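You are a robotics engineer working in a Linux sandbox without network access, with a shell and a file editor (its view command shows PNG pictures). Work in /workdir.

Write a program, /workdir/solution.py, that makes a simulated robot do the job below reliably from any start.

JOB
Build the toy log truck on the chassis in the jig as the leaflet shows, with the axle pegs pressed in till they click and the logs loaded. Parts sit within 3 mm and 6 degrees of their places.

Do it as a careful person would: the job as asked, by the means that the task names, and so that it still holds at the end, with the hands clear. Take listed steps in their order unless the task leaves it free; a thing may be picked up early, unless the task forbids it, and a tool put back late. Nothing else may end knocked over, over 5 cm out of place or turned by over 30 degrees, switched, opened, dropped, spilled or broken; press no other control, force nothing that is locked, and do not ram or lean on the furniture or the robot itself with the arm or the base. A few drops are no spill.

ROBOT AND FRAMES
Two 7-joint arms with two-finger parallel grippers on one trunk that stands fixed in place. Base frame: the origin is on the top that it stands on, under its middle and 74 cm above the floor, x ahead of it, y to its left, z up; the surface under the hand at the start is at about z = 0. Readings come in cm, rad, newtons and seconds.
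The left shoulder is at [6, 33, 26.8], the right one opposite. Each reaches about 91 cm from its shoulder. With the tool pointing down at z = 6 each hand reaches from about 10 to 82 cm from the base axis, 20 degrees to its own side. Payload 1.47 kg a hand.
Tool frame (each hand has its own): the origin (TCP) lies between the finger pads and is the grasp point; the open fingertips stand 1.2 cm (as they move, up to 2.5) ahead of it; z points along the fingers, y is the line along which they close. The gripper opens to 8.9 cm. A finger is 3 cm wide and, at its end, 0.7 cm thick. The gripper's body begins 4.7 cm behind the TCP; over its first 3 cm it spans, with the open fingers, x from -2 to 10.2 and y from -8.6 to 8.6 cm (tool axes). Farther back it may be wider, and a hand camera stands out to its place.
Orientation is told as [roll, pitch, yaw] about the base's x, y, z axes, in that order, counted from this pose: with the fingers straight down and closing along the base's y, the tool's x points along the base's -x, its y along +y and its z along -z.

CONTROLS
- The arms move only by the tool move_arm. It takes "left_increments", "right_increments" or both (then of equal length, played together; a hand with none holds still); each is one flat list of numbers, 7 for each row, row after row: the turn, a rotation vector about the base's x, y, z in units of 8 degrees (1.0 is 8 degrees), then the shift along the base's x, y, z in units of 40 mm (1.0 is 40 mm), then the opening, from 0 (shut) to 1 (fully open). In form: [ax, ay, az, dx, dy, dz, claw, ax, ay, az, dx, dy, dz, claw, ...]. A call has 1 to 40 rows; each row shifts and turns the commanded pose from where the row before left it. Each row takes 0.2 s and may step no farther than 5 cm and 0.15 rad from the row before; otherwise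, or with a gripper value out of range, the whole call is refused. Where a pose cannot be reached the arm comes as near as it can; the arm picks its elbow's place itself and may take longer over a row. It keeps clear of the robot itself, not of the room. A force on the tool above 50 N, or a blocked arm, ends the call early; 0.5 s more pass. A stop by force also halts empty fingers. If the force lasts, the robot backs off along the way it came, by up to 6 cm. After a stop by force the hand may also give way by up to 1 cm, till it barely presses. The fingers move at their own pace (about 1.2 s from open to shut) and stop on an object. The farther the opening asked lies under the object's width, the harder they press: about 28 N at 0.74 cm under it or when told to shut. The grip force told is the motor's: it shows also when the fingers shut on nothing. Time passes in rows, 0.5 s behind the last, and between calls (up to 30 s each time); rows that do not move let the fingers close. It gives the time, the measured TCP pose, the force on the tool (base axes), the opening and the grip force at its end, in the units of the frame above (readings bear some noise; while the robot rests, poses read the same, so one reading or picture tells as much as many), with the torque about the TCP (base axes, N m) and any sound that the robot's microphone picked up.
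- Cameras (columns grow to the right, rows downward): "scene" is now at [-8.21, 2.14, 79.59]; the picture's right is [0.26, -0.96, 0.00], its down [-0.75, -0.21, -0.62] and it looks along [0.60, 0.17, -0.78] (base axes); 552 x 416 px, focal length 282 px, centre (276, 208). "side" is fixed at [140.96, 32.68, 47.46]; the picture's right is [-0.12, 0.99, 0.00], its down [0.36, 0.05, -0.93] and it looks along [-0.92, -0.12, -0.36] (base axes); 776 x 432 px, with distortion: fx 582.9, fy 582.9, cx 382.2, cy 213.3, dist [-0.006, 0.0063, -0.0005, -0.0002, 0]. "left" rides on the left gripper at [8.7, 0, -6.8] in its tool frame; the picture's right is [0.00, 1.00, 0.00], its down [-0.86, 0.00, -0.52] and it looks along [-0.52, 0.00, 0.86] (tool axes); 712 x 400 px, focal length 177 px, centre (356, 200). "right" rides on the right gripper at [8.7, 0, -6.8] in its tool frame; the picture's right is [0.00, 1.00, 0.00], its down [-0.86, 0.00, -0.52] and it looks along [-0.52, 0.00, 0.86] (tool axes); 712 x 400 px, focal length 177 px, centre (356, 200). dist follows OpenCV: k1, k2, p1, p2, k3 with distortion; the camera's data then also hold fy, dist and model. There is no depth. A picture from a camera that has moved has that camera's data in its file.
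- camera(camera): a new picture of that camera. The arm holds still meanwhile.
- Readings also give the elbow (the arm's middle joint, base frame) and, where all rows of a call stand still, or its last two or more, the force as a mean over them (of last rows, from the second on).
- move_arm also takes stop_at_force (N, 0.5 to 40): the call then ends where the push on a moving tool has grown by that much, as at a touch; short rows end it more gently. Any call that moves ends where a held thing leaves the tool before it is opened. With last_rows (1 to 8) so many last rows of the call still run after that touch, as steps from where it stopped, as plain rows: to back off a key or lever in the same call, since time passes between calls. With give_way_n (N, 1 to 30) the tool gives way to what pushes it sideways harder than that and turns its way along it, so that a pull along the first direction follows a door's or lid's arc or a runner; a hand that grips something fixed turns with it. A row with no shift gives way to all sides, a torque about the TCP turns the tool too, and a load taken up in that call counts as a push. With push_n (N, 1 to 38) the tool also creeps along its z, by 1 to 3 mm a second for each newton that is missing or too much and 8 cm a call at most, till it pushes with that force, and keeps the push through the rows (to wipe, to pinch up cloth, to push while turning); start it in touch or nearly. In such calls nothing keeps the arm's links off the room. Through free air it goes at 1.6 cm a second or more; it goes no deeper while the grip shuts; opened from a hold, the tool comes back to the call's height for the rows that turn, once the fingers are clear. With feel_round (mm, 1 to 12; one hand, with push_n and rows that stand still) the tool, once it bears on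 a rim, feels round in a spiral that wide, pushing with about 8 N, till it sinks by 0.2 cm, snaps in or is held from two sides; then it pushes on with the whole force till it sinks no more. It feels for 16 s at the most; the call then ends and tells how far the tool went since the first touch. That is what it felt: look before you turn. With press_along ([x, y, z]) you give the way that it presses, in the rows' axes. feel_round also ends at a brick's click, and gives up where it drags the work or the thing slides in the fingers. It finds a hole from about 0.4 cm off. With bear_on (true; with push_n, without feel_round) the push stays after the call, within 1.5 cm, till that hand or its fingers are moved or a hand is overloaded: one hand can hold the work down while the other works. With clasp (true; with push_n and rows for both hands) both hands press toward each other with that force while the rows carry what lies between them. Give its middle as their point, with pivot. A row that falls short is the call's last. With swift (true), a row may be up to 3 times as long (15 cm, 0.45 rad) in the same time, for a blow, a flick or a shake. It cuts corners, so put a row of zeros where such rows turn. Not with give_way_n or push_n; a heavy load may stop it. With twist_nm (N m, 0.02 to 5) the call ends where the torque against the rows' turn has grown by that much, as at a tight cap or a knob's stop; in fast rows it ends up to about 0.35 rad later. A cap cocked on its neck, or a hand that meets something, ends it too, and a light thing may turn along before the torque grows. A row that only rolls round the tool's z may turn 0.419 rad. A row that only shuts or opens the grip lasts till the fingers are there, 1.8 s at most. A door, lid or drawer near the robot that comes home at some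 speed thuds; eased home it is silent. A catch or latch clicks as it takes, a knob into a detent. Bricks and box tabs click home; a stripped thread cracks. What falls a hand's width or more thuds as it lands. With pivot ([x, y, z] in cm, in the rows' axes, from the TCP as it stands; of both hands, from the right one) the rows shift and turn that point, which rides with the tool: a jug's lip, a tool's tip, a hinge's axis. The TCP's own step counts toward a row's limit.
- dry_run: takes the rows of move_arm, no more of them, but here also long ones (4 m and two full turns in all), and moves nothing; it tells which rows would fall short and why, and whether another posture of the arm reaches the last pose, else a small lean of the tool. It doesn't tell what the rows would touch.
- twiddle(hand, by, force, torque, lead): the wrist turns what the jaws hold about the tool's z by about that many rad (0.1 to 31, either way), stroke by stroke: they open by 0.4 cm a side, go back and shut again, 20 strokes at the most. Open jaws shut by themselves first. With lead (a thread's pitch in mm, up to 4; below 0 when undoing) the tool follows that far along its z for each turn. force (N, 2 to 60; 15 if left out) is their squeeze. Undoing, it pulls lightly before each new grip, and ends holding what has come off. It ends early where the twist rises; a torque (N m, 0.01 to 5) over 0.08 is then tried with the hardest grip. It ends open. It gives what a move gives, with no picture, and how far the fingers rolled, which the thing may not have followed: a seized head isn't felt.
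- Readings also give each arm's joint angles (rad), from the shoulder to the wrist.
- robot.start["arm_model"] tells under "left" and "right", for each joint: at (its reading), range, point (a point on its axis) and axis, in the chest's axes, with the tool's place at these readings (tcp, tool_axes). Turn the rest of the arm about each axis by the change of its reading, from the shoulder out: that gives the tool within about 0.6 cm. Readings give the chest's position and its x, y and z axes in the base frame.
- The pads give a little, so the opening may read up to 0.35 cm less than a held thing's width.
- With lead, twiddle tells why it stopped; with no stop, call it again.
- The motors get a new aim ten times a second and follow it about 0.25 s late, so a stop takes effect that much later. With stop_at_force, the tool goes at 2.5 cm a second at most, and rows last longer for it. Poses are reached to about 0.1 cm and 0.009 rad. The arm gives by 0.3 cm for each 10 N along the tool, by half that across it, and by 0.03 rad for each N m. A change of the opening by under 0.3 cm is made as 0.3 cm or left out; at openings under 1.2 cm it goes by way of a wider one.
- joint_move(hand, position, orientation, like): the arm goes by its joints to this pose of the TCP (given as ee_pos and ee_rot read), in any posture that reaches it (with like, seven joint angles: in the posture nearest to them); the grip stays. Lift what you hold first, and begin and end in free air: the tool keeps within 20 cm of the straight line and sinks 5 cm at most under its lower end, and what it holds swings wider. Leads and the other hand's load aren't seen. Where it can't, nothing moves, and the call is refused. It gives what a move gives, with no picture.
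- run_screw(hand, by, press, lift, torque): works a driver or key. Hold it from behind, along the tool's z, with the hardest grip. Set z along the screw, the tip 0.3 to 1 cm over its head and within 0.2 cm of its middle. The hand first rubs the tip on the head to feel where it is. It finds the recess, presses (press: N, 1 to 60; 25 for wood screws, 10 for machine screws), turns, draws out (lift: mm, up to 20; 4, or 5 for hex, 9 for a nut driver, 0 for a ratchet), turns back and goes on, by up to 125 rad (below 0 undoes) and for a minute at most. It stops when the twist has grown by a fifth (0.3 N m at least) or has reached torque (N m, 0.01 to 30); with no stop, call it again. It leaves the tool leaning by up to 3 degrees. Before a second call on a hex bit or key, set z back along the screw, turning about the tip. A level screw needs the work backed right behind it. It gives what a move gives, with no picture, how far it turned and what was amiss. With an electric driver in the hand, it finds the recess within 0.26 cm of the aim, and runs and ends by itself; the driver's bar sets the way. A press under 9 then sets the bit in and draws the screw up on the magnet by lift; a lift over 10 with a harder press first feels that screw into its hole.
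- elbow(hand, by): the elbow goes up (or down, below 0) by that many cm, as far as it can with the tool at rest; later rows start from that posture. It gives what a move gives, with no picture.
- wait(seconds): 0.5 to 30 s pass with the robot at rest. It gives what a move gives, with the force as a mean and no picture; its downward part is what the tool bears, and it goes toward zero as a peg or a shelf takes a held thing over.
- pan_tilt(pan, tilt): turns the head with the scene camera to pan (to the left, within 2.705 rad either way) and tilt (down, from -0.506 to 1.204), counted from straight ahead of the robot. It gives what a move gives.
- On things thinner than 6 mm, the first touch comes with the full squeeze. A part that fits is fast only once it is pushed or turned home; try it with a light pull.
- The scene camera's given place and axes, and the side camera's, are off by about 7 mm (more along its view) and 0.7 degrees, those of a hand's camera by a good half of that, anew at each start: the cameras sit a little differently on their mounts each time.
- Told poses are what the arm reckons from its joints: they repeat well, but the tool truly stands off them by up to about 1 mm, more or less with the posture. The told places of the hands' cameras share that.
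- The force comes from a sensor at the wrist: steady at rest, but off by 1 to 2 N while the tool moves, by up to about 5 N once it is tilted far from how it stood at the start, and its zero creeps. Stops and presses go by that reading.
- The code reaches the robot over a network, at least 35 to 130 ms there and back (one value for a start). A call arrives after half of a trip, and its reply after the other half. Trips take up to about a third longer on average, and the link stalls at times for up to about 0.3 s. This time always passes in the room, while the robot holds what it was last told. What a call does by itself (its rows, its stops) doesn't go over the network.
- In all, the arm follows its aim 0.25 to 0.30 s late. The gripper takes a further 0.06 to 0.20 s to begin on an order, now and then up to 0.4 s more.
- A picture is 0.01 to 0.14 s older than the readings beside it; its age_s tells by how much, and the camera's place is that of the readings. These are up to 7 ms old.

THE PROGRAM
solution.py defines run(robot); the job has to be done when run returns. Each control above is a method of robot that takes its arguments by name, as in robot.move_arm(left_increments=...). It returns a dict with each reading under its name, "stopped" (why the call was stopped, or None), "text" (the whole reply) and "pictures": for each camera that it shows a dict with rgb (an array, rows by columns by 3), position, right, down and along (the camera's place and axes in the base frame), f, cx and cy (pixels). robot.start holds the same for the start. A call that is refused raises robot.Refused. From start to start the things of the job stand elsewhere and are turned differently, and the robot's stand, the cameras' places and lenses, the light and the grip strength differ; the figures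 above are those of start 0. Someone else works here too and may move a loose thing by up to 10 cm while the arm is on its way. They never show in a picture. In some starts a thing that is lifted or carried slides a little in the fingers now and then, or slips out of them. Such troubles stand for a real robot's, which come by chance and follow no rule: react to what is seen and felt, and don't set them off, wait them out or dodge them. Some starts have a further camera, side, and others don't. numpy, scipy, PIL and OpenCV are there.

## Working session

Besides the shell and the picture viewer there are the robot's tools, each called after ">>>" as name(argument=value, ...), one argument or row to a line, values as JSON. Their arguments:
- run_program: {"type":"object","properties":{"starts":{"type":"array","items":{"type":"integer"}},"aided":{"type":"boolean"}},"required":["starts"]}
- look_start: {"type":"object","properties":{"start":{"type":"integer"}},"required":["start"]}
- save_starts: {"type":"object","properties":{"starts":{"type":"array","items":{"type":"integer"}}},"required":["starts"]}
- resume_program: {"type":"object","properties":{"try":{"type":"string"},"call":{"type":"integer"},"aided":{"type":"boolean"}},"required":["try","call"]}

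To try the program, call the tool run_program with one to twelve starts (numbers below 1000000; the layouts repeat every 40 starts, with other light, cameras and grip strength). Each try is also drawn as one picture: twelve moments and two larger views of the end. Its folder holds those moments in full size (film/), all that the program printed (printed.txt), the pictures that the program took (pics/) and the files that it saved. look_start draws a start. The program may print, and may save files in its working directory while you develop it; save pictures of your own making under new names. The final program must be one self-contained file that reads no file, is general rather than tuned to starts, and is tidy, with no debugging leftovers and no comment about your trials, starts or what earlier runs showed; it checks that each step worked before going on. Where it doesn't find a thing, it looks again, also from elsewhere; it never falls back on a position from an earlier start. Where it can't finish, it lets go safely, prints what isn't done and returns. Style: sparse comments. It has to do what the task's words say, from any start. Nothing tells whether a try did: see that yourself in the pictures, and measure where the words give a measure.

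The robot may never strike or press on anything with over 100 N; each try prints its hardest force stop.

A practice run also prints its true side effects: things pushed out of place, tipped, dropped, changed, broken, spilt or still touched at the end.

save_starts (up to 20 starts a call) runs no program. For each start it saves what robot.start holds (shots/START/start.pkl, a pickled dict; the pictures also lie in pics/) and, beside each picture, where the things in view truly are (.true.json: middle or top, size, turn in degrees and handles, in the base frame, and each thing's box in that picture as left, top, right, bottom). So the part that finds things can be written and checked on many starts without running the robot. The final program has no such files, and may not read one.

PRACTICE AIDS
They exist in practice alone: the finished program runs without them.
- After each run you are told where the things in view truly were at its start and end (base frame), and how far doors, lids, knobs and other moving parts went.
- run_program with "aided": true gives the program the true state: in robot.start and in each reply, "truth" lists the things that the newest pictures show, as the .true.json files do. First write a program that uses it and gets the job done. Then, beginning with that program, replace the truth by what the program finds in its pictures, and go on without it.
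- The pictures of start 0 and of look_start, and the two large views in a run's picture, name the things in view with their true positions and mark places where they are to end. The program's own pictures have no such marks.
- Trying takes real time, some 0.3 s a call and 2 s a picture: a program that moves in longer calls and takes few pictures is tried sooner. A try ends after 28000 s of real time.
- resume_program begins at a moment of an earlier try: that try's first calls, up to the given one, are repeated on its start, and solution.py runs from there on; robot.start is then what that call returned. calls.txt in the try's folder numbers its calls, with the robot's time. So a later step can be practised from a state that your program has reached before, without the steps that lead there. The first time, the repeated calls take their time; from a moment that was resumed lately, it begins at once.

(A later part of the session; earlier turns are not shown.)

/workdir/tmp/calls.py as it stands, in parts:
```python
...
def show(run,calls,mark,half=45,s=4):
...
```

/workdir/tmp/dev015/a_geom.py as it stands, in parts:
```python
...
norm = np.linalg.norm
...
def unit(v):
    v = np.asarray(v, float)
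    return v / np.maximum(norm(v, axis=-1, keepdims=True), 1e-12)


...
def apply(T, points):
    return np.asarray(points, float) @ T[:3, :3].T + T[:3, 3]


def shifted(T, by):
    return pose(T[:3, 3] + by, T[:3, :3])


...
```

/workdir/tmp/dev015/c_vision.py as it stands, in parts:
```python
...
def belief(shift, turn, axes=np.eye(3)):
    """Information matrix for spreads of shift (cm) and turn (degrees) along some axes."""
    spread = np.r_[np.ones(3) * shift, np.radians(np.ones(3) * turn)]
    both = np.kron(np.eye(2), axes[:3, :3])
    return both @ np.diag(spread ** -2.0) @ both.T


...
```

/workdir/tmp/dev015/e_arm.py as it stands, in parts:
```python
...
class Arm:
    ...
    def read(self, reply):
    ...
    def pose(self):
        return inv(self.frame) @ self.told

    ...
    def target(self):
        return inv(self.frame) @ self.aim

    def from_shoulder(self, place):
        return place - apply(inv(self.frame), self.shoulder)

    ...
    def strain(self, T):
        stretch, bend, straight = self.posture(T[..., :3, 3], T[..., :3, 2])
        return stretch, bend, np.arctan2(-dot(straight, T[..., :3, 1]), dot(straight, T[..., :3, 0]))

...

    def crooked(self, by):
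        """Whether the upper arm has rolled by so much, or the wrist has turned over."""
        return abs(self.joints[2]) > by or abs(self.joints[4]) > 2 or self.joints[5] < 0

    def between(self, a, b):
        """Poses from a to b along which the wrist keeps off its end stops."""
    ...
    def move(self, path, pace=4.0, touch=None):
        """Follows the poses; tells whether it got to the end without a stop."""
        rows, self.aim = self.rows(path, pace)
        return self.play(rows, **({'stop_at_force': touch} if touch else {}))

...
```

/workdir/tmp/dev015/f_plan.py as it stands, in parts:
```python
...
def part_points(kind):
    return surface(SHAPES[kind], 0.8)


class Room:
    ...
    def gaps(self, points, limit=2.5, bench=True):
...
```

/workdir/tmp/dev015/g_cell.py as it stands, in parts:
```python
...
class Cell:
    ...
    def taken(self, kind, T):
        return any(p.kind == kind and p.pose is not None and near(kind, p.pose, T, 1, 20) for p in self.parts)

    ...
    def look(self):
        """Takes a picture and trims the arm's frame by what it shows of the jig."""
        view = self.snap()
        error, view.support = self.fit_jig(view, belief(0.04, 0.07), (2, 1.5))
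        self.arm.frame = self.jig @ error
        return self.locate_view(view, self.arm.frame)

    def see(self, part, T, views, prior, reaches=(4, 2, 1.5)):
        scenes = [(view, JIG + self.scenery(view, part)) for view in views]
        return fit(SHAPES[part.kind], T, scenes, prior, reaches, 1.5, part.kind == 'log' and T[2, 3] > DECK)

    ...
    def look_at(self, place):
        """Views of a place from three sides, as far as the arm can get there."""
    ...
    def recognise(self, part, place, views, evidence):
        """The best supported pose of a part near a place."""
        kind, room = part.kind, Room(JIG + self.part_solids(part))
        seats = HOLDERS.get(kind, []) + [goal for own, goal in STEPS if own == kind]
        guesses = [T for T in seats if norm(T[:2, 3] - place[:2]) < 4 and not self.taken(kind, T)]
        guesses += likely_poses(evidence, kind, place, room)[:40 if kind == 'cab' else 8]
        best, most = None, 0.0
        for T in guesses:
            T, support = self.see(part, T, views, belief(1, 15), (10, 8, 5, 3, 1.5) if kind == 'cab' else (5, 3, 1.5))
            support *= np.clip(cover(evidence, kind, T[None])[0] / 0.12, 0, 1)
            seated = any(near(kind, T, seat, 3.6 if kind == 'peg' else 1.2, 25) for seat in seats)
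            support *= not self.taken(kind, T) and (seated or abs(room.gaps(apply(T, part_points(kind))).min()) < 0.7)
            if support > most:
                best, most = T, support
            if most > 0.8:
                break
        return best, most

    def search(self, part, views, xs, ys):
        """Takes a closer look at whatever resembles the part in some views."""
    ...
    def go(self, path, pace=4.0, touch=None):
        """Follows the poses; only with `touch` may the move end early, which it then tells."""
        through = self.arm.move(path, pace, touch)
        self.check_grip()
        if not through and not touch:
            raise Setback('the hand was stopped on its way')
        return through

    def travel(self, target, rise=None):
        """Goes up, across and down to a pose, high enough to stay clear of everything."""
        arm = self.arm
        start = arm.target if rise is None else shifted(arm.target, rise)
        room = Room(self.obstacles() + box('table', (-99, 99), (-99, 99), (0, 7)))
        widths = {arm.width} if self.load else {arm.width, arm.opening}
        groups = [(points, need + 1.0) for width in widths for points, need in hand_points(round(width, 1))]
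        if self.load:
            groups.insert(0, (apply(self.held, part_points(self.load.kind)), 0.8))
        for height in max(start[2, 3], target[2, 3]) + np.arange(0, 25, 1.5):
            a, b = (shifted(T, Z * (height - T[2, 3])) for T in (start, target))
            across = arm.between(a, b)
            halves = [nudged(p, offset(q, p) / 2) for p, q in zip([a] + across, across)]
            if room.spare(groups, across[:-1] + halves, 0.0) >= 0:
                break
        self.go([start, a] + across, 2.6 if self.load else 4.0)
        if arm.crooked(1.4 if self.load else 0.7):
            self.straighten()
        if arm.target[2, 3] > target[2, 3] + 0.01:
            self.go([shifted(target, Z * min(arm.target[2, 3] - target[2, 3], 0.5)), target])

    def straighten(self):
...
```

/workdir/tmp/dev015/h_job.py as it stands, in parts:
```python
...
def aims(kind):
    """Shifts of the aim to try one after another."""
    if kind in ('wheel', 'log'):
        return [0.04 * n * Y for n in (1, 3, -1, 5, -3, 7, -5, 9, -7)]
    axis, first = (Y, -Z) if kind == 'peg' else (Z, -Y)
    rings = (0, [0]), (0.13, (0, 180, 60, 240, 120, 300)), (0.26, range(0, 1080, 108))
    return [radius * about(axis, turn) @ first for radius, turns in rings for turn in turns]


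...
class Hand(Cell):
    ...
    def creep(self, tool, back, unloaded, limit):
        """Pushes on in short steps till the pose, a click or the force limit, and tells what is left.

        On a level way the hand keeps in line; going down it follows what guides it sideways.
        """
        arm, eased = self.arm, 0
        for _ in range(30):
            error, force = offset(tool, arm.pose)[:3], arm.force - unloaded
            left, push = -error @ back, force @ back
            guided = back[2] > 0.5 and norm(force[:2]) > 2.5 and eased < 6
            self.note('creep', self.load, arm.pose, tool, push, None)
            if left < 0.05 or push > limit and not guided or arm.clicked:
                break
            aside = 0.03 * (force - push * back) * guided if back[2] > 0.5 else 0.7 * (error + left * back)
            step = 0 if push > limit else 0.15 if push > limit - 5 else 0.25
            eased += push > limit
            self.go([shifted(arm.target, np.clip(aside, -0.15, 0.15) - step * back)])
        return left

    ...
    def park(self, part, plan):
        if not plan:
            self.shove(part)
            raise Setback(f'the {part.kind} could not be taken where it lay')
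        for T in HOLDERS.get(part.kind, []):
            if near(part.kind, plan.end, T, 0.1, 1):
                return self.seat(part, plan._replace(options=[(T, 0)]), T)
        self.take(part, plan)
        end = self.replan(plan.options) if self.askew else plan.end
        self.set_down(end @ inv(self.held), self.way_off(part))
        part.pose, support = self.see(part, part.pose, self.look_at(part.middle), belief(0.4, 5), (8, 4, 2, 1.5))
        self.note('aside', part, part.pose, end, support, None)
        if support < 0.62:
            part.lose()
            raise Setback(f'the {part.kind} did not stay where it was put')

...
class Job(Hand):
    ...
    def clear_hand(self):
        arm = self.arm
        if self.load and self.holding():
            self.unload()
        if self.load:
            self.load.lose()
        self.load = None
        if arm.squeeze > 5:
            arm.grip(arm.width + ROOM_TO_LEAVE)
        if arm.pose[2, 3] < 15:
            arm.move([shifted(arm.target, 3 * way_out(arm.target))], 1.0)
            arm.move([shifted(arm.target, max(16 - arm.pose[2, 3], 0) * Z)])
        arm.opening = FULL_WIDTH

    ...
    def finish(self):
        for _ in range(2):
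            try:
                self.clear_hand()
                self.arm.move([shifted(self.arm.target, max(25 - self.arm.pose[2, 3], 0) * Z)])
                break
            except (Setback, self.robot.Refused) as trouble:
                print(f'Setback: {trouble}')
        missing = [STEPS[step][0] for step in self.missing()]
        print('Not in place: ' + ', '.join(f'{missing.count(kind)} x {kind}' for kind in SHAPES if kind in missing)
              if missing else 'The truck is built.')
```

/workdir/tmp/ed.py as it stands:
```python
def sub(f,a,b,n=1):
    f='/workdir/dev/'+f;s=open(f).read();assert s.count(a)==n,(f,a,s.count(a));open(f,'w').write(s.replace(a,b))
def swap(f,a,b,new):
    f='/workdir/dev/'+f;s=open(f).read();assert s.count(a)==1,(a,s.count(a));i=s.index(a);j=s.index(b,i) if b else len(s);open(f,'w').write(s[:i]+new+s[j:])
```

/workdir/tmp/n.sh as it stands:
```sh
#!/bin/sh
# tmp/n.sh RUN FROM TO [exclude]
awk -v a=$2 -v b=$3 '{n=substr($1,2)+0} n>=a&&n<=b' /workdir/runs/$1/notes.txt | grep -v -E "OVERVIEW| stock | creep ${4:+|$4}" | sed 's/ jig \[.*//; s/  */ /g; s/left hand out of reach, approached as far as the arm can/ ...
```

```bash
cd /workdir && cat tmp/blind.py; cat tmp/calls.py
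```

```text
"""picture-free run of the job logic: python3 tmp/blind.py LAYOUTS"""
import sys,io,contextlib,time;sys.path.insert(0,'/workdir/tmp')
from fake import *
class V: support=1
class Blind(S.Job):
    def survey(s,p):
        s.jig=s.arm.frame=s.robot.J;s.surveyed=True;s.arm.swing(pose((2,4,33),hand_axes(-90,25)));s.out=[];return s.overview()
    def look(s):
        v=V();v.tool=s.arm.pose;return v
    def true(s,part): return inv(s.jig)@s.robot.parts[s.parts.index(part)][1]
    def see(s,part,T,*a,**k):
        L=s.true(part)
        if part.kind!='cab': L=pose(L[:3,3],turn_onto(T[:3,2],L[:3,2]*np.sign(L[:3,2]@T[:3,2]))@T[:3,:3])
        return L,1
    def check_load(s): return False
    def is_there(s,p,v): return near(p.kind,s.true(p),p.pose,.3,6)
    def find(s,part,views):
        part.pose=s.true(part);n=len(s.look_at(part.middle));s.out+=[f'views{n}']*(n<3);return True
    def take(s,part,plan):
        start,grip,width=part.pose,plan.approach,plan.width;T=start@grip;st,bd,tw=s.arm.strain(T)
        if part.kind=='cab': s.out.append(f'cab@{len(STEPS)-len(s.missing())}(c{plan.cost:.0f}{"A"*(plan.room>2)} l{angle(T[:3,2],-Z):.0f} s{st:.2f})')
        s.out+=[f'{part.kind}{plan.cost:.0f}']*int(part.kind!='cab' and plan.cost>9)
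        if os.environ.get('V'): print(part.kind,start[:3,3].round(1),f'c{plan.cost:.1f} head {np.degrees(np.arctan2(T[1,0],T[0,0])):.0f} lean {np.degrees(np.arcsin(T[2,0])):.0f} st {st:.2f} bd {bd:.2f} tw {tw:.1f} ->',plan.end[:3,3].round(1),plan.end[:3,0].round(1),np.round(s.arm.strain(plan.end@plan.grip),2),file=sys.stderr)
        super().take(part,plan)
    def shove(s,part):
        n=s.parts.index(part);old=part.middle;super().shove(part)
        if part.pose is None: s.robot.parts[n][1]=shifted(s.robot.parts[n][1],s.jig[:3,:3]@(part.lost_at-old));s.out.append(f'shove{(part.lost_at-old).round(1)}')
    def note(s,tag,*a):
        if tag.startswith('SETBACK'): s.out.append(tag)
for i in map(int,sys.argv[1:]):
    hits={}
    def hook(f):
        T=inv(f.J)@f.T['left']
        if T[2,3]>22 or not job.surveyed: return
        st,bd,tw=job.arm.strain(T)
        if st>.99 or abs(tw)>2.9 or st<.215 or bd<-.05: hits.setdefault(f'strain{job.missing()[0]}',f'{st:.2f},{bd:.2f},{tw:.1f},{T[:3,3].round()}')
        if f.w['left']<.1: return
        others=[p for p in f.parts if not(f.held and p is f.held[0]) and norm(p[1][:3,3]-f.T['left'][:3,3])>(8 if p[0]=='cab' and job.missing()[:1]==[8] else 5)]
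        room=Room(JIG+[x for k,P in others for x in placed(SHAPES[k],inv(f.J)@P)])
        if room.spare([(p,-.05) for p,_ in hand_points(round(f.w['left'],1))],[T],0)<0: hits.setdefault(f'hit{(job.missing()+[16])[0]}',f'{T[:3,3].round(1)},{f.w["left"]:.1f}')
    f=Fake(i,hook);job=Blind(f);t=time.time()
    with contextlib.redirect_stdout(io.StringIO()): job.build();job.finish()
    print(i,job.missing(),f'{f.t:.0f}s',*job.out,*[k+':'+v for k,v in hits.items()],flush=True)
"""python3 tmp/calls.py RUN A B: readings of some calls, in the jig's frame"""
exec(open('/workdir/tmp/replay.py').read())
import re
np.set_printoptions(precision=2,suppress=True,linewidth=200)
def jig_of(run):
    l=[l for l in open(f'/workdir/runs/{run}/notes.txt') if 'JIG' in l][0];p=eval(re.search(r'JIG (\[.*?\])',l)[1]);return pose(p,about(Z,45))
def told(r): return pose(r['left_ee_pos'],Rotation.from_euler('xyz',r['left_ee_rot']).as_matrix()@DOWN)
if __name__=='__main__' and len(sys.argv)>3:
    run=sys.argv[1];log=rawlog(run);J=jig_of(run)
    for a,b in zip(sys.argv[2::2],sys.argv[3::2]):
      for i in range(int(a),int(b)+1):
        n,k,r=log[i]
        if 'left_ee_pos' not in r: print(i,n);continue
        T=inv(J)@told(r);rows=np.reshape(k.get('left_increments',[]),(-1,7))
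        print(i,n[:4],len(rows),T[:3,3],'z',T[:3,2],'F',(np.array(r['left_force'])@J[:3,:3]).round(1),'M',np.array(r['left_wrist_torque'])@J[:3,:3],'w',r['left_width'],r['left_grasp_force'],'ask',rows[-1:,6]*8.88,(r['stopped'] or '')[:30],r.get('heard') or '')
def show(run,calls,mark,half=45,s=4):
    "crops of the hand pictures of some calls round a place (jig frame)"
    import re
    log=rawlog(run);J=jig_of(run);l=[l for l in open(f'/workdir/runs/{run}/notes.txt') if 'JIG' in l][0];cam=NOM.copy();cam[:3,3]=[float(x) for x in re.search(r'cam \[(.*?)\]',l)[1].split()];ims=[];T=None
    for i,(n,k,r) in enumerate(log):
        if 'left_ee_pos' in r and n!='camera': T=told(r)
        if i in calls and n=='camera':
            p=r['pictures']['left'];p={**p,'rgb':cv2.imdecode(p['rgb'],1)};v=View(p);v.eye=inv(J)@T@cam;c=v.project(np.array(mark,float))[0].round().astype(int)
            c=np.clip(c,half,v.size-half);ims.append(draw(v,[],(*(c-half),*(c+half)),s,1))
    sheet(ims,len(ims))
```

```bash
cd /workdir && export OMP_NUM_THREADS=1 OPENBLAS_NUM_THREADS=1; tmp/n.sh 015_start26 458 500; timeout 100 python3 tmp/calls.py 015_start26 484 499 | cut -c1-150; cat tmp/fake.py
```

```text
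[458] STOP stopped in row 7 (left hand): the held thing left the tool; the commanded pose is now the measured one
[458] SETBACK the stake slipped out of the fingers 0.00
[486] found <-0.19 -0.08 -0.00 t0 y92> stake [ 0.07 -30.07 3.81] [ 0.3 0.1 173. ] 0.86
[486] shove stake [-1.58 3.12 0. ] [0. 0. 0.] 116.91 F [-0.4 0.4 0.3] w 8.87
[491] SETBACK forced shove 0.00
[495] TEXT move_arm : row 4 (row 4: the arm is stretched; short by 3.2 cm and 0.0 rad)
[495] SETBACK the hand was stopped on its way 0.00
[496] TEXT move_arm : row 2 (row 2: the arm is stretched; short by 2.7 cm and 0.0 rad)
[496] SETBACK the hand was stopped on its way 0.00
[497] TEXT move_arm : row 2 (row 2: the arm is stretched; short by 1.9 cm and 0.0 rad)
[497] SETBACK the hand was stopped on its way 0.00
[498] TEXT move_arm : row 2 (row 2: the arm is stretched; short by 1.0 cm and 0.0 rad)
[498] SETBACK the hand was stopped on its way 0.00
[499] END [11, 12, 13, 14, 15] [54.12, 21.67, 0.01] [ 0.06 -0.04 45.13]
[499] real 1610 MB 254
484 camera
485 move 7 [-12.23 -27.99   9.8 ] z [ 0.12 -0.32 -0.94] F [-0.4  0.4  0.3] M [-0.04 -0.03 -0.01] w 8.87 0.0 ask [8.88]  
486 camera
487 move 21 [  1.64 -32.63  12.79] z [-0.13 -0.45 -0.88] F [ 0.   0.7 -0.1] M [-0.1   0.    0.01] w 0.0 20.5 ask [0.]  
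488 move 2 [  1.58 -32.6    9.77] z [-0.13 -0.45 -0.88] F [-0.2 -0.1  0.1] M [ 0.02 -0.02  0.01] w 0.0 20.1 ask [0.]  
489 move 1 [  1.59 -32.59   9.79] z [-0.13 -0.45 -0.88] F [-0.1  0.3  0.1] M [-0.04 -0.02  0.01] w 0.0 20.2 ask [0.]  
490 move 2 [  1.66 -32.66   6.48] z [-0.13 -0.45 -0.88] F [-0.1  0.2  1.3] M [ 0.01 -0.03  0.01] w 0.0 20.3 ask [0.] stopped in row 2 (left hand):  
491 move 3 [  1.78 -32.92  11.38] z [-0.13 -0.45 -0.88] F [ 0.1  0.1 -0.1] M [-0.01 -0.01 -0.01] w 0.0 20.5 ask [0.]  
492 move 1 [  1.82 -32.93  11.48] z [-0.13 -0.45 -0.88] F [0.  0.1 0.1] M [-0.01 -0.01 -0.01] w 0.79 0.0 ask [0.8]  
493 move 4 [  1.21 -32.14  14.26] z [-0.13 -0.45 -0.88] F [ 0.   0.1 -0.2] M [-0.02  0.01  0.  ] w 0.79 0.1 ask [0.8]  
494 move 1 [  1.28 -32.14  16.03] z [-0.13 -0.45 -0.88] F [-0.2  0.5  0.8] M [-0.03 -0.04  0.02] w 0.79 0.0 ask [0.8]  
495 move 26 [  1.21 -32.05  23.72] z [-0.13 -0.45 -0.88] F [-0.3  0.3  0.6] M [-0.01 -0.06  0.01] w 8.87 0.1 ask [8.88]  
496 move 24 [  1.2  -31.9   24.18] z [-0.13 -0.45 -0.88] F [-0.1  0.2  0.3] M [-0.01 -0.04  0.01] w 8.87 0.1 ask [8.88]  
497 move 24 [  1.05 -31.69  25.17] z [-0.13 -0.45 -0.88] F [-0.1  0.4  0.2] M [-0.04 -0.02  0.  ] w 8.87 0.0 ask [8.88]  
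498 move 24 [  0.97 -31.49  25.95] z [-0.13 -0.45 -0.88] F [-0.1  0.4 -0.1] M [-0.05 -0.01  0.01] w 8.87 0.1 ask [8.88]  
499 move 1 [  0.95 -31.49  25.97] z [-0.13 -0.45 -0.88] F [-0.1  0.3  0. ] M [-0.05 -0.02  0.01] w 8.87 0.0 ask [8.88]  
"""kinematic stand-in robot: python3 tmp/fake.py LAYOUT"""
import sys,os,pickle
sys.path.insert(0,'/workdir/tmp');import truth
import importlib.util
spec=importlib.util.spec_from_file_location('sol','/workdir/solution.py');S=importlib.util.module_from_spec(spec);spec.loader.exec_module(S)
globals().update({k:v for k,v in vars(S).items() if not k.startswith('__')})
NOM=pose((8.64,0,-6.86),Rotation.from_matrix(np.array([[0,-.8557,-.5174],[1,0,0],[0,-.5174,.8557]])).as_matrix())
def cab_pose(i):
    t=[t for t in truth.things(i) if 'cab' in t['name']][0]
    d=np.array(t['centre'])-truth.origin(i)-4*truth.U;out=truth.U if d@truth.U-14.5>-(d@truth.V)-35 else -truth.V
    R=about(np.cross(Z,out),t['tilt'])@about(Z,t['yaw']-90)
    return pose(np.array(t['centre'])-2.9*R[:,2],R),t
class Fake:
    class Refused(Exception): pass
    def __init__(s,i,hook=None):
        s.start=pickle.load(open(f'/workdir/shots/{i}/start.pkl','rb'));s.hook=hook;s.heard=None;s.n=0
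        s.J=pose(truth.origin(i)+4*truth.U,about(Z,45));s.t=0
        s.T={h:pose(s.start[h+'_ee_pos'],Rotation.from_euler('xyz',s.start[h+'_ee_rot']).as_matrix()@DOWN) for h in('left','right')}
        s.w={'left':8.87,'right':8.87};s.held=None;s.f=0
        s.parts=[[k,s.J@T] for k in HOLDERS for T in HOLDERS[k]]+[['cab',cab_pose(i)[0]]]
        s.M=pose((.3,.14,-.5),rot([.006,0,.006]));s.start['truth']=truth.things(i)
    def reply(s,stop=None):
        r={'stopped':stop,'text':'','t':s.t,'heard':s.heard};s.heard=None
        for h,T in s.T.items():
            r.update({h+'_ee_pos':T[:3,3].round(2).tolist(),h+'_ee_rot':Rotation.from_matrix(T[:3,:3]@DOWN).as_euler('xyz').round(3).tolist(),h+'_force':[0,0,0],h+'_joint angles':[0,0,0,1,0,1,0],h+'_width':s.w[h],h+'_grasp_force':28 if s.held else 0})
        return r
    def wait(s,seconds): s.t+=seconds;return s.reply()
    def dry_run(s,**k): return {'text':'fake'}
    def pan_tilt(s,**k): return s.reply()
    def joint_move(s,hand,position,orientation,like=None):
        s.T[hand]=pose(position,Rotation.from_euler('xyz',orientation).as_matrix()@DOWN);s.t+=4;return s.reply()
    def move_arm(s,left_increments=None,right_increments=None,stop_at_force=None):
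        h='left' if left_increments else 'right';rows=np.reshape(left_increments or right_increments,(-1,7));s.t+=.65
        assert len(rows)<=40
        for r in rows:
            assert norm(r[3:6])*4<=5 and norm(r[:3])*np.radians(8)<=.15 and 0<=r[6]<=1,r
            s.t+=max(.2,norm(r[3:6])*4/2.5 if stop_at_force else 0)
            s.T[h]=T=nudged(s.T[h],np.r_[r[3:6]*4,r[:3]*np.radians(8)]);w=r[6]*8.88
            if h!='left': continue
            if abs(w-s.w[h])>.3 and not r[:6].any(): s.t+=1
            if s.held and w>s.w[h]:
                p=s.held[0];s.held=None;L=inv(s.J)@p[1];low=apply(L,part_points(p[0]))[:,2].min()
                if low<1.4: L=shifted(L,(1.4-low)*Z)
                for kind,g in STEPS:
                    if kind==p[0]!='peg' and near(kind,L,g,1.9 if kind=='log' else .5,4) and abs(L[1,3]-g[1,3])<.3: L=shifted(L,(g-L)[:3,3]*(0 if kind=='log' else 1,1,1))
                p[1]=s.J@L
            if not s.held and w<s.w[h]:
                for p in s.parts:
                    for pt,cl,wd,_ in PINCHES[p[0]]:
                        q=apply(inv(T)@p[1],pt)
                        if p[0]=='wheel' and cl[2]: q=apply(inv(T)@p[1],(0,0,0))-1.7*Z
                        if p[0]!='cab' and abs(abs(p[1][:3,2]@T[:3,1])-cl[2])>.4: continue
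                        if not s.held and w<wd<s.w[h]+.01 and abs(q[0])<1.5 and abs(q[1])<1.6 and -1<q[2]<finger_reach(wd) and (p[0]!='cab' or abs((p[1][:3,:3]@cl)@T[:3,1])>.8):
                            if p[0]=='cab':
                                c=p[1][:3,:3]@cl;P=pose(apply(p[1],pt));p[1]=P@pose(turn=turn_onto(c*np.sign(c@T[:3,1]),T[:3,1]))@inv(P)@p[1]
                            s.held=(p,inv(T)@p[1]);s.w[h]=wd
            if s.held: s.held[0][1]=T@s.held[1]
            else: s.w[h]=w
            if not s.held and s.w[h]<.1:
                for p in s.parts:
                    for kind,g in STEPS[4:8]:
                        g=s.J@g;q=apply(inv(g),T[:3,3]);o=standing_out(p[1],g)
                        if p[0]=='peg' and o<3 and T[2,3]<6 and abs(np.hypot(q[0],q[1])-1.1)<.5 and 0<q[2]-2.4<o+.2:
                            p[1]=shifted(g,max(q[2]-2.6,-.1)*g[:3,2])
                            if q[2]-2.6<-.05<o: s.heard='snap'
            if s.hook:
                stop=s.hook(s)
                if stop: return s.reply(stop)
        return s.reply()
    def camera(s,camera):
        E=s.T[camera]@NOM;pic=dict(position=E[:3,3],right=E[:3,0],down=E[:3,1],along=E[:3,2],f=176.6,cx=356,cy=200,rgb=np.zeros((400,712,3),'u1'))
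        v=View(pic);v.eye=v.eye@s.M;px=np.stack(np.meshgrid(np.arange(712.),np.arange(400.)),-1).reshape(-1,2)
        sol=placed(JIG,s.J)+placed(gripper(s.w[camera]),s.T[camera])+[x for k,T in s.parts for x in placed(SHAPES[k],T)]
        v.eye=inv(s.J)@v.eye;d,p,n=cast(placed(sol,inv(s.J)),v.eye[:3,3],v.rays(px))
        pic['rgb']=cv2.GaussianBlur(looks(p,n).reshape(400,712,3),None,.7).astype('u1')
        return {'pictures':{camera:pic},'stopped':None,'text':''}
if __name__=='__main__':
    d='/tmp/fake/'+sys.argv[1];os.makedirs(d,exist_ok=True);os.chdir(d);S.run(Fake(int(sys.argv[1])))
```

```bash
cd /workdir && export OMP_NUM_THREADS=1 OPENBLAS_NUM_THREADS=1; grep -h "out of reach\|REFUSED" runs/01[45]_*/notes.txt | sed 's/left hand out of reach, approached as far as the arm can//' | cut -c1-170; grep -n "SETBACK\|found\|TEXT" runs/015_start0/notes.txt | cut -c1-140 | tail -32
```

```text
[672 1039s] TEXT move_arm : row 7 (row 7: the arm would meet the robot's body; short by 2.9 cm and 0.035 rad)
[682 1064s] TEXT move_arm : row 18 (row 18: the arm would meet the robot's body; short by 0.7 cm and 0.035 rad)
[683 1065s] TEXT move_arm : row 1 (row 1: the arm would meet the robot's body; short by 2.8 cm and 0.0 rad)
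[685 1068s] TEXT move_arm : row 2 (row 2: the arm would meet the robot's body; short by 3.3 cm and 0.0 rad)
[686 1069s] TEXT move_arm : row 4 (row 4: the arm would meet the robot's body; short by 0.5 cm and 0.035 rad)
[692 1086s] TEXT move_arm : row 12 (row 12: the arm would meet the robot's body; short by 0.3 cm and 0.122 rad)
[693 1087s] TEXT move_arm : row 1 (row 1: the arm would meet the robot's body; short by 0.1 cm and 0.14 rad)
[694 1088s] TEXT move_arm : row 1 (row 1: the arm would meet the robot's body; short by 2.5 cm and 0.0 rad)
[696 1094s] TEXT move_arm : row 2 (row 2: the arm would meet the robot's body; short by 2.9 cm and 0.0 rad)
[524 816s] TEXT move_arm : row 25 (row 25: the arm would meet the robot's body; short by 0.0 cm and 0.14 rad)
[525 817s] TEXT move_arm : row 4 (row 4: the arm would meet the robot's body; short by 0.2 cm and 0.07 rad)
[132 218s] TEXT move_arm : row 21 (row 21: the arm would meet the robot's body; short by 0.2 cm and 0.14 rad)
[133 219s] TEXT move_arm : row 1 (row 1: the arm would meet the robot's body; short by 2.5 cm and 0.0 rad)
[561 923s] TEXT move_arm : row 14 (row 14: the arm would meet the robot's body; short by 0.2 cm and 0.14 rad)
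[546 804s] REFUSED joint_move it found no way there; nothing moved
[495 751s] TEXT move_arm : row 4 (row 4: the arm is stretched; short by 3.2 cm and 0.0 rad)
[496 752s] TEXT move_arm : row 2 (row 2: the arm is stretched; short by 2.7 cm and 0.0 rad)
[497 753s] TEXT move_arm : row 2 (row 2: the arm is stretched; short by 1.9 cm and 0.0 rad)
[498 754s] TEXT move_arm : row 2 (row 2: the arm is stretched; short by 1.0 cm and 0.0 rad)
299:[1016 1708s] found <-11.46 -24.37 0.21 t90 y-179> peg [ 4.01 28.46  3.73] [103.  -40.5 -98.2] 0.23 jig [ 0.03 -0.01 -0.04] 0.71
300:[1024 1727s] found <22.94 -12.71 2.23 t90 y-179> peg [-29.69  15.91   1.25] [102.5  86.3 -77.4] 0.17 jig [0.02 0.   0.06] 0.64
301:[1028 1736s] found <21.07 -13.23 3.27 t90 y-179> peg [-27.38  18.51   0.74] [-34.  105.9 109.7] 0.26 jig [ 0.03 -0.03  0.04] 0.40
302:[1041 1762s] found <-3.19 61.07 2.26 t90 y-179> peg [ -2.8  -66.2    2.23] [ 56.3  29.4 -23.1] 0.28 jig [-0.   -0.01 -0.  ] 0.21
303:[1060 1798s] found <-8.20 -30.43 3.60 t90 y-179> peg [ 3.02 34.33  0.23] [ -1.3  97.8 -18.3] 0.00 jig [0.04 0.   0.06] 0.60
304:[1068 1809s] found 0.00
305:[1068 1809s] SETBACK no peg is to be found 0.00
319:[1098 1867s] found <-6.76 -10.01 2.09 t90 y-180> peg [13.39  4.82  1.86] [ 73.1  63.5 -62.3] 0.36 jig [ 0.05 -0.06  0.06] 0.54
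320:[1105 1878s] found <-6.76 -9.98 2.10 t90 y-180> peg [13.39  4.79  1.84] [ 86.5  31.9 -30.5] 0.34 jig [ 0.04 -0.06  0.05] 0.56
321:[1113 1889s] found <-6.64 -9.89 2.68 t90 y-180> peg [13.34  4.71  1.16] [ 73.2  72.  -59.8] 0.36 jig [ 0.05 -0.08  0.05] 0.56
322:[1120 1910s] found <-6.50 -0.11 2.39 t90 y-180> peg [13.12 -5.08  1.61] [ 80.8  41.6 -43.1] 0.39 jig [-0.01 -0.03  0.03] 0.63
323:[1128 1922s] found <-6.75 -9.55 2.07 t90 y-180> peg [13.38  6.66  1.87] [-56.6  87.   85.1] 0.38 jig [ 0.08 -0.07 -0.01] 0.55
324:[1136 1935s] found <-6.46 -9.95 2.66 t90 y-180> peg [13.28  4.78  1.44] [ 57.7  68.3 -64.5] 0.37 jig [ 0.06 -0.06  0.01] 0.56
325:[1150 1962s] found <3.86 19.39 1.89 t90 y-180> peg [  2.65 -24.56   1.9 ] [ 96.8  25.1 -30. ] 0.07 jig [0.03 0.04 0.05] 0.89
326:[1157 1972s] found <3.37 18.98 2.09 t90 y-180> peg [  2.85 -24.11   1.92] [ 87.5  35.9 -66.1] 0.03 jig [-0.06  0.01  0.02] 0.87
327:[1166 1984s] found <-6.65 26.75 2.23 t90 y-180> peg [ 13.94 -29.87   1.86] [-49.4  69.2  30. ] 0.03 jig [-0.03 -0.02  0.05] 0.79
328:[1179 2010s] found <18.37 8.55 1.67 t90 y-179> peg [-24.54 -13.63   1.64] [ 99.3  84.3 -39.2] 0.27 jig [-0.02 -0.02 -0.02] 0.87
329:[1188 2024s] found <3.30 19.83 2.04 t90 y-180> peg [  2.91 -24.94   1.8 ] [ 97.8   3.7 -34.3] 0.07 jig [-0.05  0.02  0.01] 0.88
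330:[1196 2034s] found <3.60 18.42 2.75 t90 y-180> peg [  2.59 -23.51   1.41] [ 74.6  57.9 -97.1] 0.09 jig [-0.06  0.01  0.02] 0.89
331:[1210 2059s] found <-7.02 -9.03 2.52 t90 y-180> peg [13.62  6.14  1.48] [-68.3  67.8  71.1] 0.35 jig [ 0.03 -0.07  0.06] 0.55
332:[1218 2072s] found <-6.75 -10.14 2.08 t90 y-180> peg [13.38  4.95  1.88] [ 65.2  75.4 -74. ] 0.35 jig [ 0.05 -0.03  0.03] 0.56
333:[1226 2086s] found <-6.59 0.79 2.44 t90 y-180> peg [13.3  -3.69  1.5 ] [-56.9  84.   77.6] 0.42 jig [-0.01 -0.02  0.06] 0.64
334:[1247 2123s] found <-10.82 -23.89 0.50 t90 y-179> peg [ 5.67 28.1   3.6 ] [29.3 80.7 38.7] 0.34 jig [ 0.    0.01 -0.  ] 0.83
335:[1259 2139s] found <-2.73 -21.07 0.14 t90 y-179> peg [-4.71 25.2   3.83] [ 117.9  -18.2 -117.3] 0.29 jig [ 0.02 -0.06  0.05] 0.81
336:[1271 2159s] found 0.00
337:[1289 2189s] found <-1.99 -26.84 0.56 t90 y-179> peg [-5.34 30.57  3.7 ] [  94.2    1.  -113.9] 0.22 jig [-0.01 -0.    0.04] 0.83
338:[1297 2204s] found <22.85 -12.87 2.40 t90 y-179> peg [-29.27  16.09   0.88] [ 38.3 151.1 -77.3] 0.25 jig [-0.    0.02  0.01] 0.65
339:[1308 2224s] found <-13.93 -24.66 0.17 t90 y-179> peg [ 8.77 28.85  3.65] [ 4.2 97.7  7.9] 0.21 jig [ 0.    0.01 -0.01] 0.66
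340:[1338 2290s] found <-11.27 -30.29 3.54 t90 y-179> peg [ 6.1  34.22  0.31] [ 8.9 96.1 -7. ] 0.01 jig [ 0.01  0.01 -0.02] 0.61
341:[1350 2310s] found <-1.90 -26.80 0.20 t90 y-179> peg [-3.25 30.93  3.77] [-71.7  68.1 -71.1] 0.20 jig [ 0.01  0.01 -0.01] 0.70
342:[1350 2310s] SETBACK no peg is to be found 0.00
356:[1368 2346s] SETBACK no peg is to be found 0.00
```

```bash
cd /workdir && export OMP_NUM_THREADS=1 OPENBLAS_NUM_THREADS=1; n=$(grep "did not stay" runs/015_start36/notes.txt | sed 's/\[\([0-9]*\).*/\1/'); echo $n; tmp/n.sh 015_start36 $((n-45)) $((n+35)); grep -c . runs/015_start36/notes.txt; echo; for r in runs/008* runs/009* runs/010*; do echo -n "$(basename $r):$(grep -c 'slipped out' $r/notes.txt)/$(grep -c SLID $r/notes.txt)/$(grep -c 'not where' $r/notes.txt) "; done
```

```text
191
[172] found <-0.12 0.01 -0.10 t173 y-83> wheel [-8.24 21.16 2.38] [171.5 19. -0.8] 0.86
[172] TAKE cab [-16. -11.44 1.44] px 0.00 depth 1.15 head -90 lean 0 roll 0 st 0.87 bend 0.96 tw -7 cost 1.6 w 4.2 room 1.6
[175] pick <-0.06 -0.08 -0.16 t0 y-90> cab [-0.01 0.01 0.04] [ 0.2 -0.2 0.2] 0.91
[191] aside cab [ 0.05 -0.14 0.07] [ 1.5 0.6 -1. ] 0.01 F [-0. -0.1 -0.7] w 8.88
[191] SETBACK the cab did not stay where it was put 0.00
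[224] found <-0.03 -0.05 -0.15 t0 y-89> cab [-8.02 12.17 1.44] [ -0.2 -0. -178.6] 0.94
[224] TAKE cab [-8.02 12.17 1.44] px 0.00 depth 1.15 head -89 lean 0 roll 0 st 0.50 bend 0.59 tw -1 cost 1.4 w 4.2 room 1.6
377

008_start40:0/0/0 008_start43:1/0/0 008_start44:0/3/0 008_start46:0/3/0 008_start47:0/1/0 008_start51:0/3/0 008_start61:0/7/0 008_start68:0/6/0 009_start100:0/0/0 009_start103:0/0/0 009_start116:0/0/0 009_start43:0/1/0 009_start61:1/1/0 009_start80:0/2/0 009_start82:0/0/0 009_start84:0/0/0 009_start91:0/0/0 009_start94:0/0/0 010_start121:0/0/0 010_start125:0/1/0 010_start128:0/0/0 010_start133:0/0/0 010_start135:0/0/0 010_start136:2/0/0 010_start138:0/0/0 010_start142:0/1/0 010_start146:0/3/0 
```

```bash
cd /workdir && export OMP_NUM_THREADS=1 OPENBLAS_NUM_THREADS=1; timeout 100 python3 tmp/calls.py 015_start36 175 195 | cut -c1-110; cat > tmp/q1.py <<'E'
exec(open('/workdir/tmp/calls.py').read())
show('015_start36',[186,187,188,189,190,191],(-8,12.2,4),90,2)
E
timeout 100 python3 tmp/q1.py
```

```text
175 camera
176 move 2 [-14.27 -11.53   7.  ] z [-0. -0. -1.] F [0.5 0.2 0. ] M [-0.02  0.05  0.02] w 5.84 0.1 ask [5.8]  
177 move 1 [-14.26 -11.53   7.03] z [-0. -0. -1.] F [ 0.7 -0.1  0.1] M [0.02 0.06 0.03] w 4.2 27.5 ask [3.3]  
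178 move 17 [-14.21  11.37  13.89] z [-0. -0. -1.] F [ 0.4  0.3 -1.1] M [-0.01  0.03  0.  ] w 4.2 27.7 ask [3.
179 move 3 [-14.18  11.38   8.55] z [-0. -0. -1.] F [ 0.4  0.4 -0.7] M [-0.04  0.02  0.01] w 4.2 27.7 ask [3.3
180 move 7 [-14.21  11.3    7.02] z [-0. -0. -1.] F [0.2 0.1 0.4] M [-0.04  0.04  0.02] w 4.2 27.3 ask [3.3] s
181 move 1 [-14.21  11.3    7.02] z [-0. -0. -1.] F [ 0.3 -0.   0.2] M [-0.04  0.05  0.01] w 4.2 27.7 ask [3.3
182 move 1 [-14.21  11.3    7.02] z [-0. -0. -1.] F [ 0.1  0.3 -0.1] M [-0.03  0.01  0.01] w 5.04 0.0 ask [5.]
183 move 3 [-14.15  11.38  12.02] z [-0. -0. -1.] F [ 0.4  0.2 -0.4] M [-0.01  0.03  0.  ] w 5.04 0.0 ask [5.]
184 move 7 [-9.44 15.62 21.74] z [-0. -0. -1.] F [ 0.   0.1 -0.3] M [-0.01 -0.03  0.02] w 8.88 0.1 ask [8.88] 
185 move 4 [-9.46 15.56 12.8 ] z [-0.  0. -1.] F [ 0.3 -0.   0.3] M [-0.02  0.02  0.02] w 8.88 0.1 ask [8.88] 
186 camera
187 move 5 [-10.39  21.12  12.79] z [-0.08 -0.33 -0.94] F [0.4 0.6 0.1] M [-0.09  0.04  0.  ] w 8.88 0.0 ask [
188 move 2 [-10.39  21.16  10.21] z [-0.08 -0.33 -0.94] F [0.3 0.6 0.2] M [-0.07  0.01  0.02] w 8.88 0.1 ask [
189 camera
190 move 7 [-1.54  8.05 12.77] z [-0.  0. -1.] F [-0.  -0.1 -0.7] M [ 0.04 -0.01  0.  ] w 8.88 0.0 ask [8.88] 
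191 camera
192 move 4 [-1.61  8.01 15.82] z [ 0.  0. -1.] F [ 0.3  0.1 -0.6] M [-0.01  0.02  0.01] w 8.88 0.0 ask [8.88] 
193 move 1 [-1.61  7.98 15.9 ] z [ 0.  0. -1.] F [ 0.2  0.4 -0.4] M [-0.03  0.    0.01] w 8.88 0.0 ask [8.88] 
194 move 8 [ 2.01  4.03 27.02] z [ 0.   -0.42 -0.91] F [-0.5  0.5  0.3] M [-0.06 -0.1   0.06] w 8.88 0.1 ask [
195 camera
```

View /workdir/tmp/f.png

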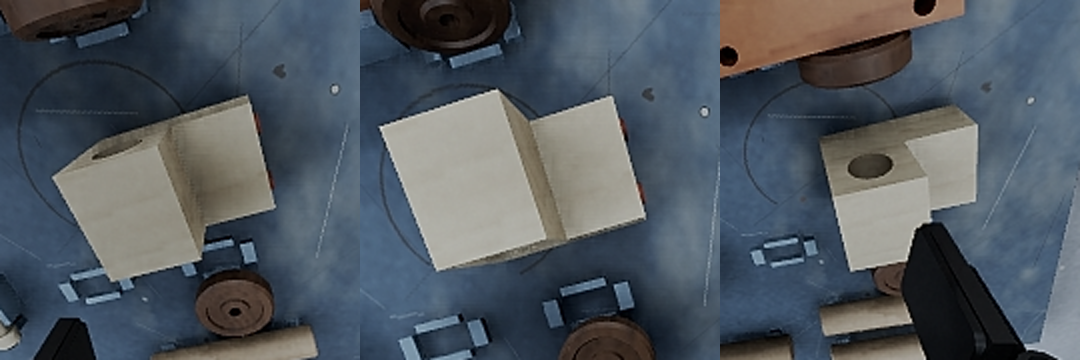

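```bash
cd /workdir && export OMP_NUM_THREADS=1 OPENBLAS_NUM_THREADS=1; cat > tmp/e1.py <<'E'
exec(open('/workdir/tmp/ed.py').read())
sub('e_arm.py','''    def crooked(self, by):''','''    def within_reach(self, T):
        """The pose, drawn toward the shoulder as far as is needed to leave the arm some slack."""
        inward = -0.5 * unit(self.from_shoulder(T[:3, 3]) * (1, 1, 0))
        for _ in range(30):
            if self.strain(T)[0] > self.longest - 0.012:
                T = shifted(T, inward)
        return T

    def raised(self, T, height):
        return self.within_reach(shifted(T, Z * max(height - T[2, 3], 0)))

    def crooked(self, by):''')
sub('e_arm.py','''        for _ in range(30):
            if self.strain(T)[0] > self.longest - 0.012:
                T = shifted(T, inward)
        return T
''','''        for _ in range(30):
            if self.strain(T)[0] < self.longest - 0.012:
                break
            T = shifted(T, inward)
        return T
''')
sub('g_cell.py','''            a, b = (shifted(T, Z * (height - T[2, 3])) for T in (start, target))
            across = arm.between(a, b)
''','''            a, b = arm.raised(start, height), arm.raised(target, height)
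            across = [arm.within_reach(T) for T in arm.between(a, b)]
''')
sub('g_cell.py','''        if arm.target[2, 3] > target[2, 3] + 0.01:
            self.go([shifted(target, Z * min(arm.target[2, 3] - target[2, 3], 0.5)), target])
''','''        left = (arm.target - target)[:3, 3]
        if norm(left) > 0.01:
            self.go([shifted(target, left * min(0.5 / norm(left), 1)), target])
''')
sub('h_job.py','''arm.move([shifted(arm.target, max(16 - arm.pose[2, 3], 0) * Z)])''','''arm.move([arm.raised(arm.target, 16)])''')
sub('h_job.py','''self.arm.move([shifted(self.arm.target, max(25 - self.arm.pose[2, 3], 0) * Z)])''','''self.arm.move([self.arm.raised(self.arm.target, 25)])''')
sub('g_cell.py','''            support *= not self.taken(kind, T) and (seated or abs(room.gaps(apply(T, part_points(kind))).min()) < 0.7)
''','''            resting = -0.4 < room.gaps(apply(T, part_points(kind))).min() < 0.7
            support *= not self.taken(kind, T) and (seated or resting)
''')
sub('h_job.py','''    if kind in ('wheel', 'log'):
        return [0.04 * n * Y for n in (1, 3, -1, 5, -3, 7, -5, 9, -7)]
''','''    if kind in ('wheel', 'log'):
        return [0.03 * n * Y for n in (1, 3, -1, 1, -3, 5, 2, 0, -5, 7, -7)]
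''')
sub('h_job.py','''        part.pose, support = self.see(part, part.pose, self.look_at(part.middle), belief(0.4, 5), (8, 4, 2, 1.5))
''','''        views = self.look_at(part.middle) or [self.look()]
        part.pose, support = self.see(part, part.pose, views, belief(0.4, 5), (8, 4, 2, 1.5))
''')
E
python3 tmp/e1.py; echo >> dev/d_find.py; tail -c 50 dev/d_find.py | xxd | tail -1; ./mk.sh
grep -h " found " runs/0{08,09,10,11,14,15}_*/notes.txt | awk '{print}' | wc -l
# wheel insert statistics by try number
python3 - <<'E'
import glob,re,collections
for b in ('010','014','015'):
    c=collections.Counter()
    for f in glob.glob(f'/workdir/runs/{b}_*/notes.txt'):
        n=0
        for l in open(f):
            if 'TAKE' in l: n=0
            m=re.search(r'insert wheel .*\] ([-0-9.]+) F',l)
            if m:
                n+=1
                if float(m[1])<.27: c[n]+=1
                elif n==9: c['x']+=1
    print(b,dict(c))
E
```

```text
423
010 {1: 32, 3: 2, 2: 2}
014 {1: 28, 'x': 1, 5: 1, 2: 3, 3: 1}
015 {1: 24, 3: 8, 'x': 1}bash: xxd: command not found
```

```bash
cd /workdir && cat > tmp/e1.py <<'E'
exec(open('/workdir/tmp/ed.py').read())
sub('h_job.py','(1, 3, -1, 1, -3, 5, 2, 0, -5, 7, -7)','(1, -1, 3, 1, -3, 5, 0, 2, -5)')
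E
python3 tmp/e1.py; ./mk.sh; export OMP_NUM_THREADS=1 OPENBLAS_NUM_THREADS=1; (timeout 3000 python3 tmp/blind.py $(seq 0 19) > tmp/bl_a.txt 2>&1 &) ; (timeout 3000 python3 tmp/blind.py $(seq 20 39) > tmp/bl_b.txt 2>&1 &) ; ls shots/10 shots/10/pics; python3 - <<'E'
import cv2,numpy as np,glob
ims=[]
for i in (10,24):
    row=[]
    for c in ('scene','left','side'):
        f=glob.glob(f'/workdir/shots/{i}/pics/*{c}.png')
        im=cv2.imread(f[0]) if f else np.zeros((400,700,3),'u1')
        row.append(cv2.resize(im,(int(im.shape[1]*400/im.shape[0]),400)))
    ims.append(np.hstack(row))
w=max(i.shape[1] for i in ims)
cv2.imwrite('/workdir/tmp/f.png',np.vstack([np.pad(i,((0,0),(0,w-i.shape[1]),(0,0))) for i in ims]))
E
```

```text
shots/10:
pics
start.pkl

shots/10/pics:
000_left.json
000_left.png
000_left.true.json
000_right.json
000_right.png
000_right.true.json
000_scene.json
000_scene.png
000_scene.true.json
000_side.json
000_side.png
000_side.true.json
```

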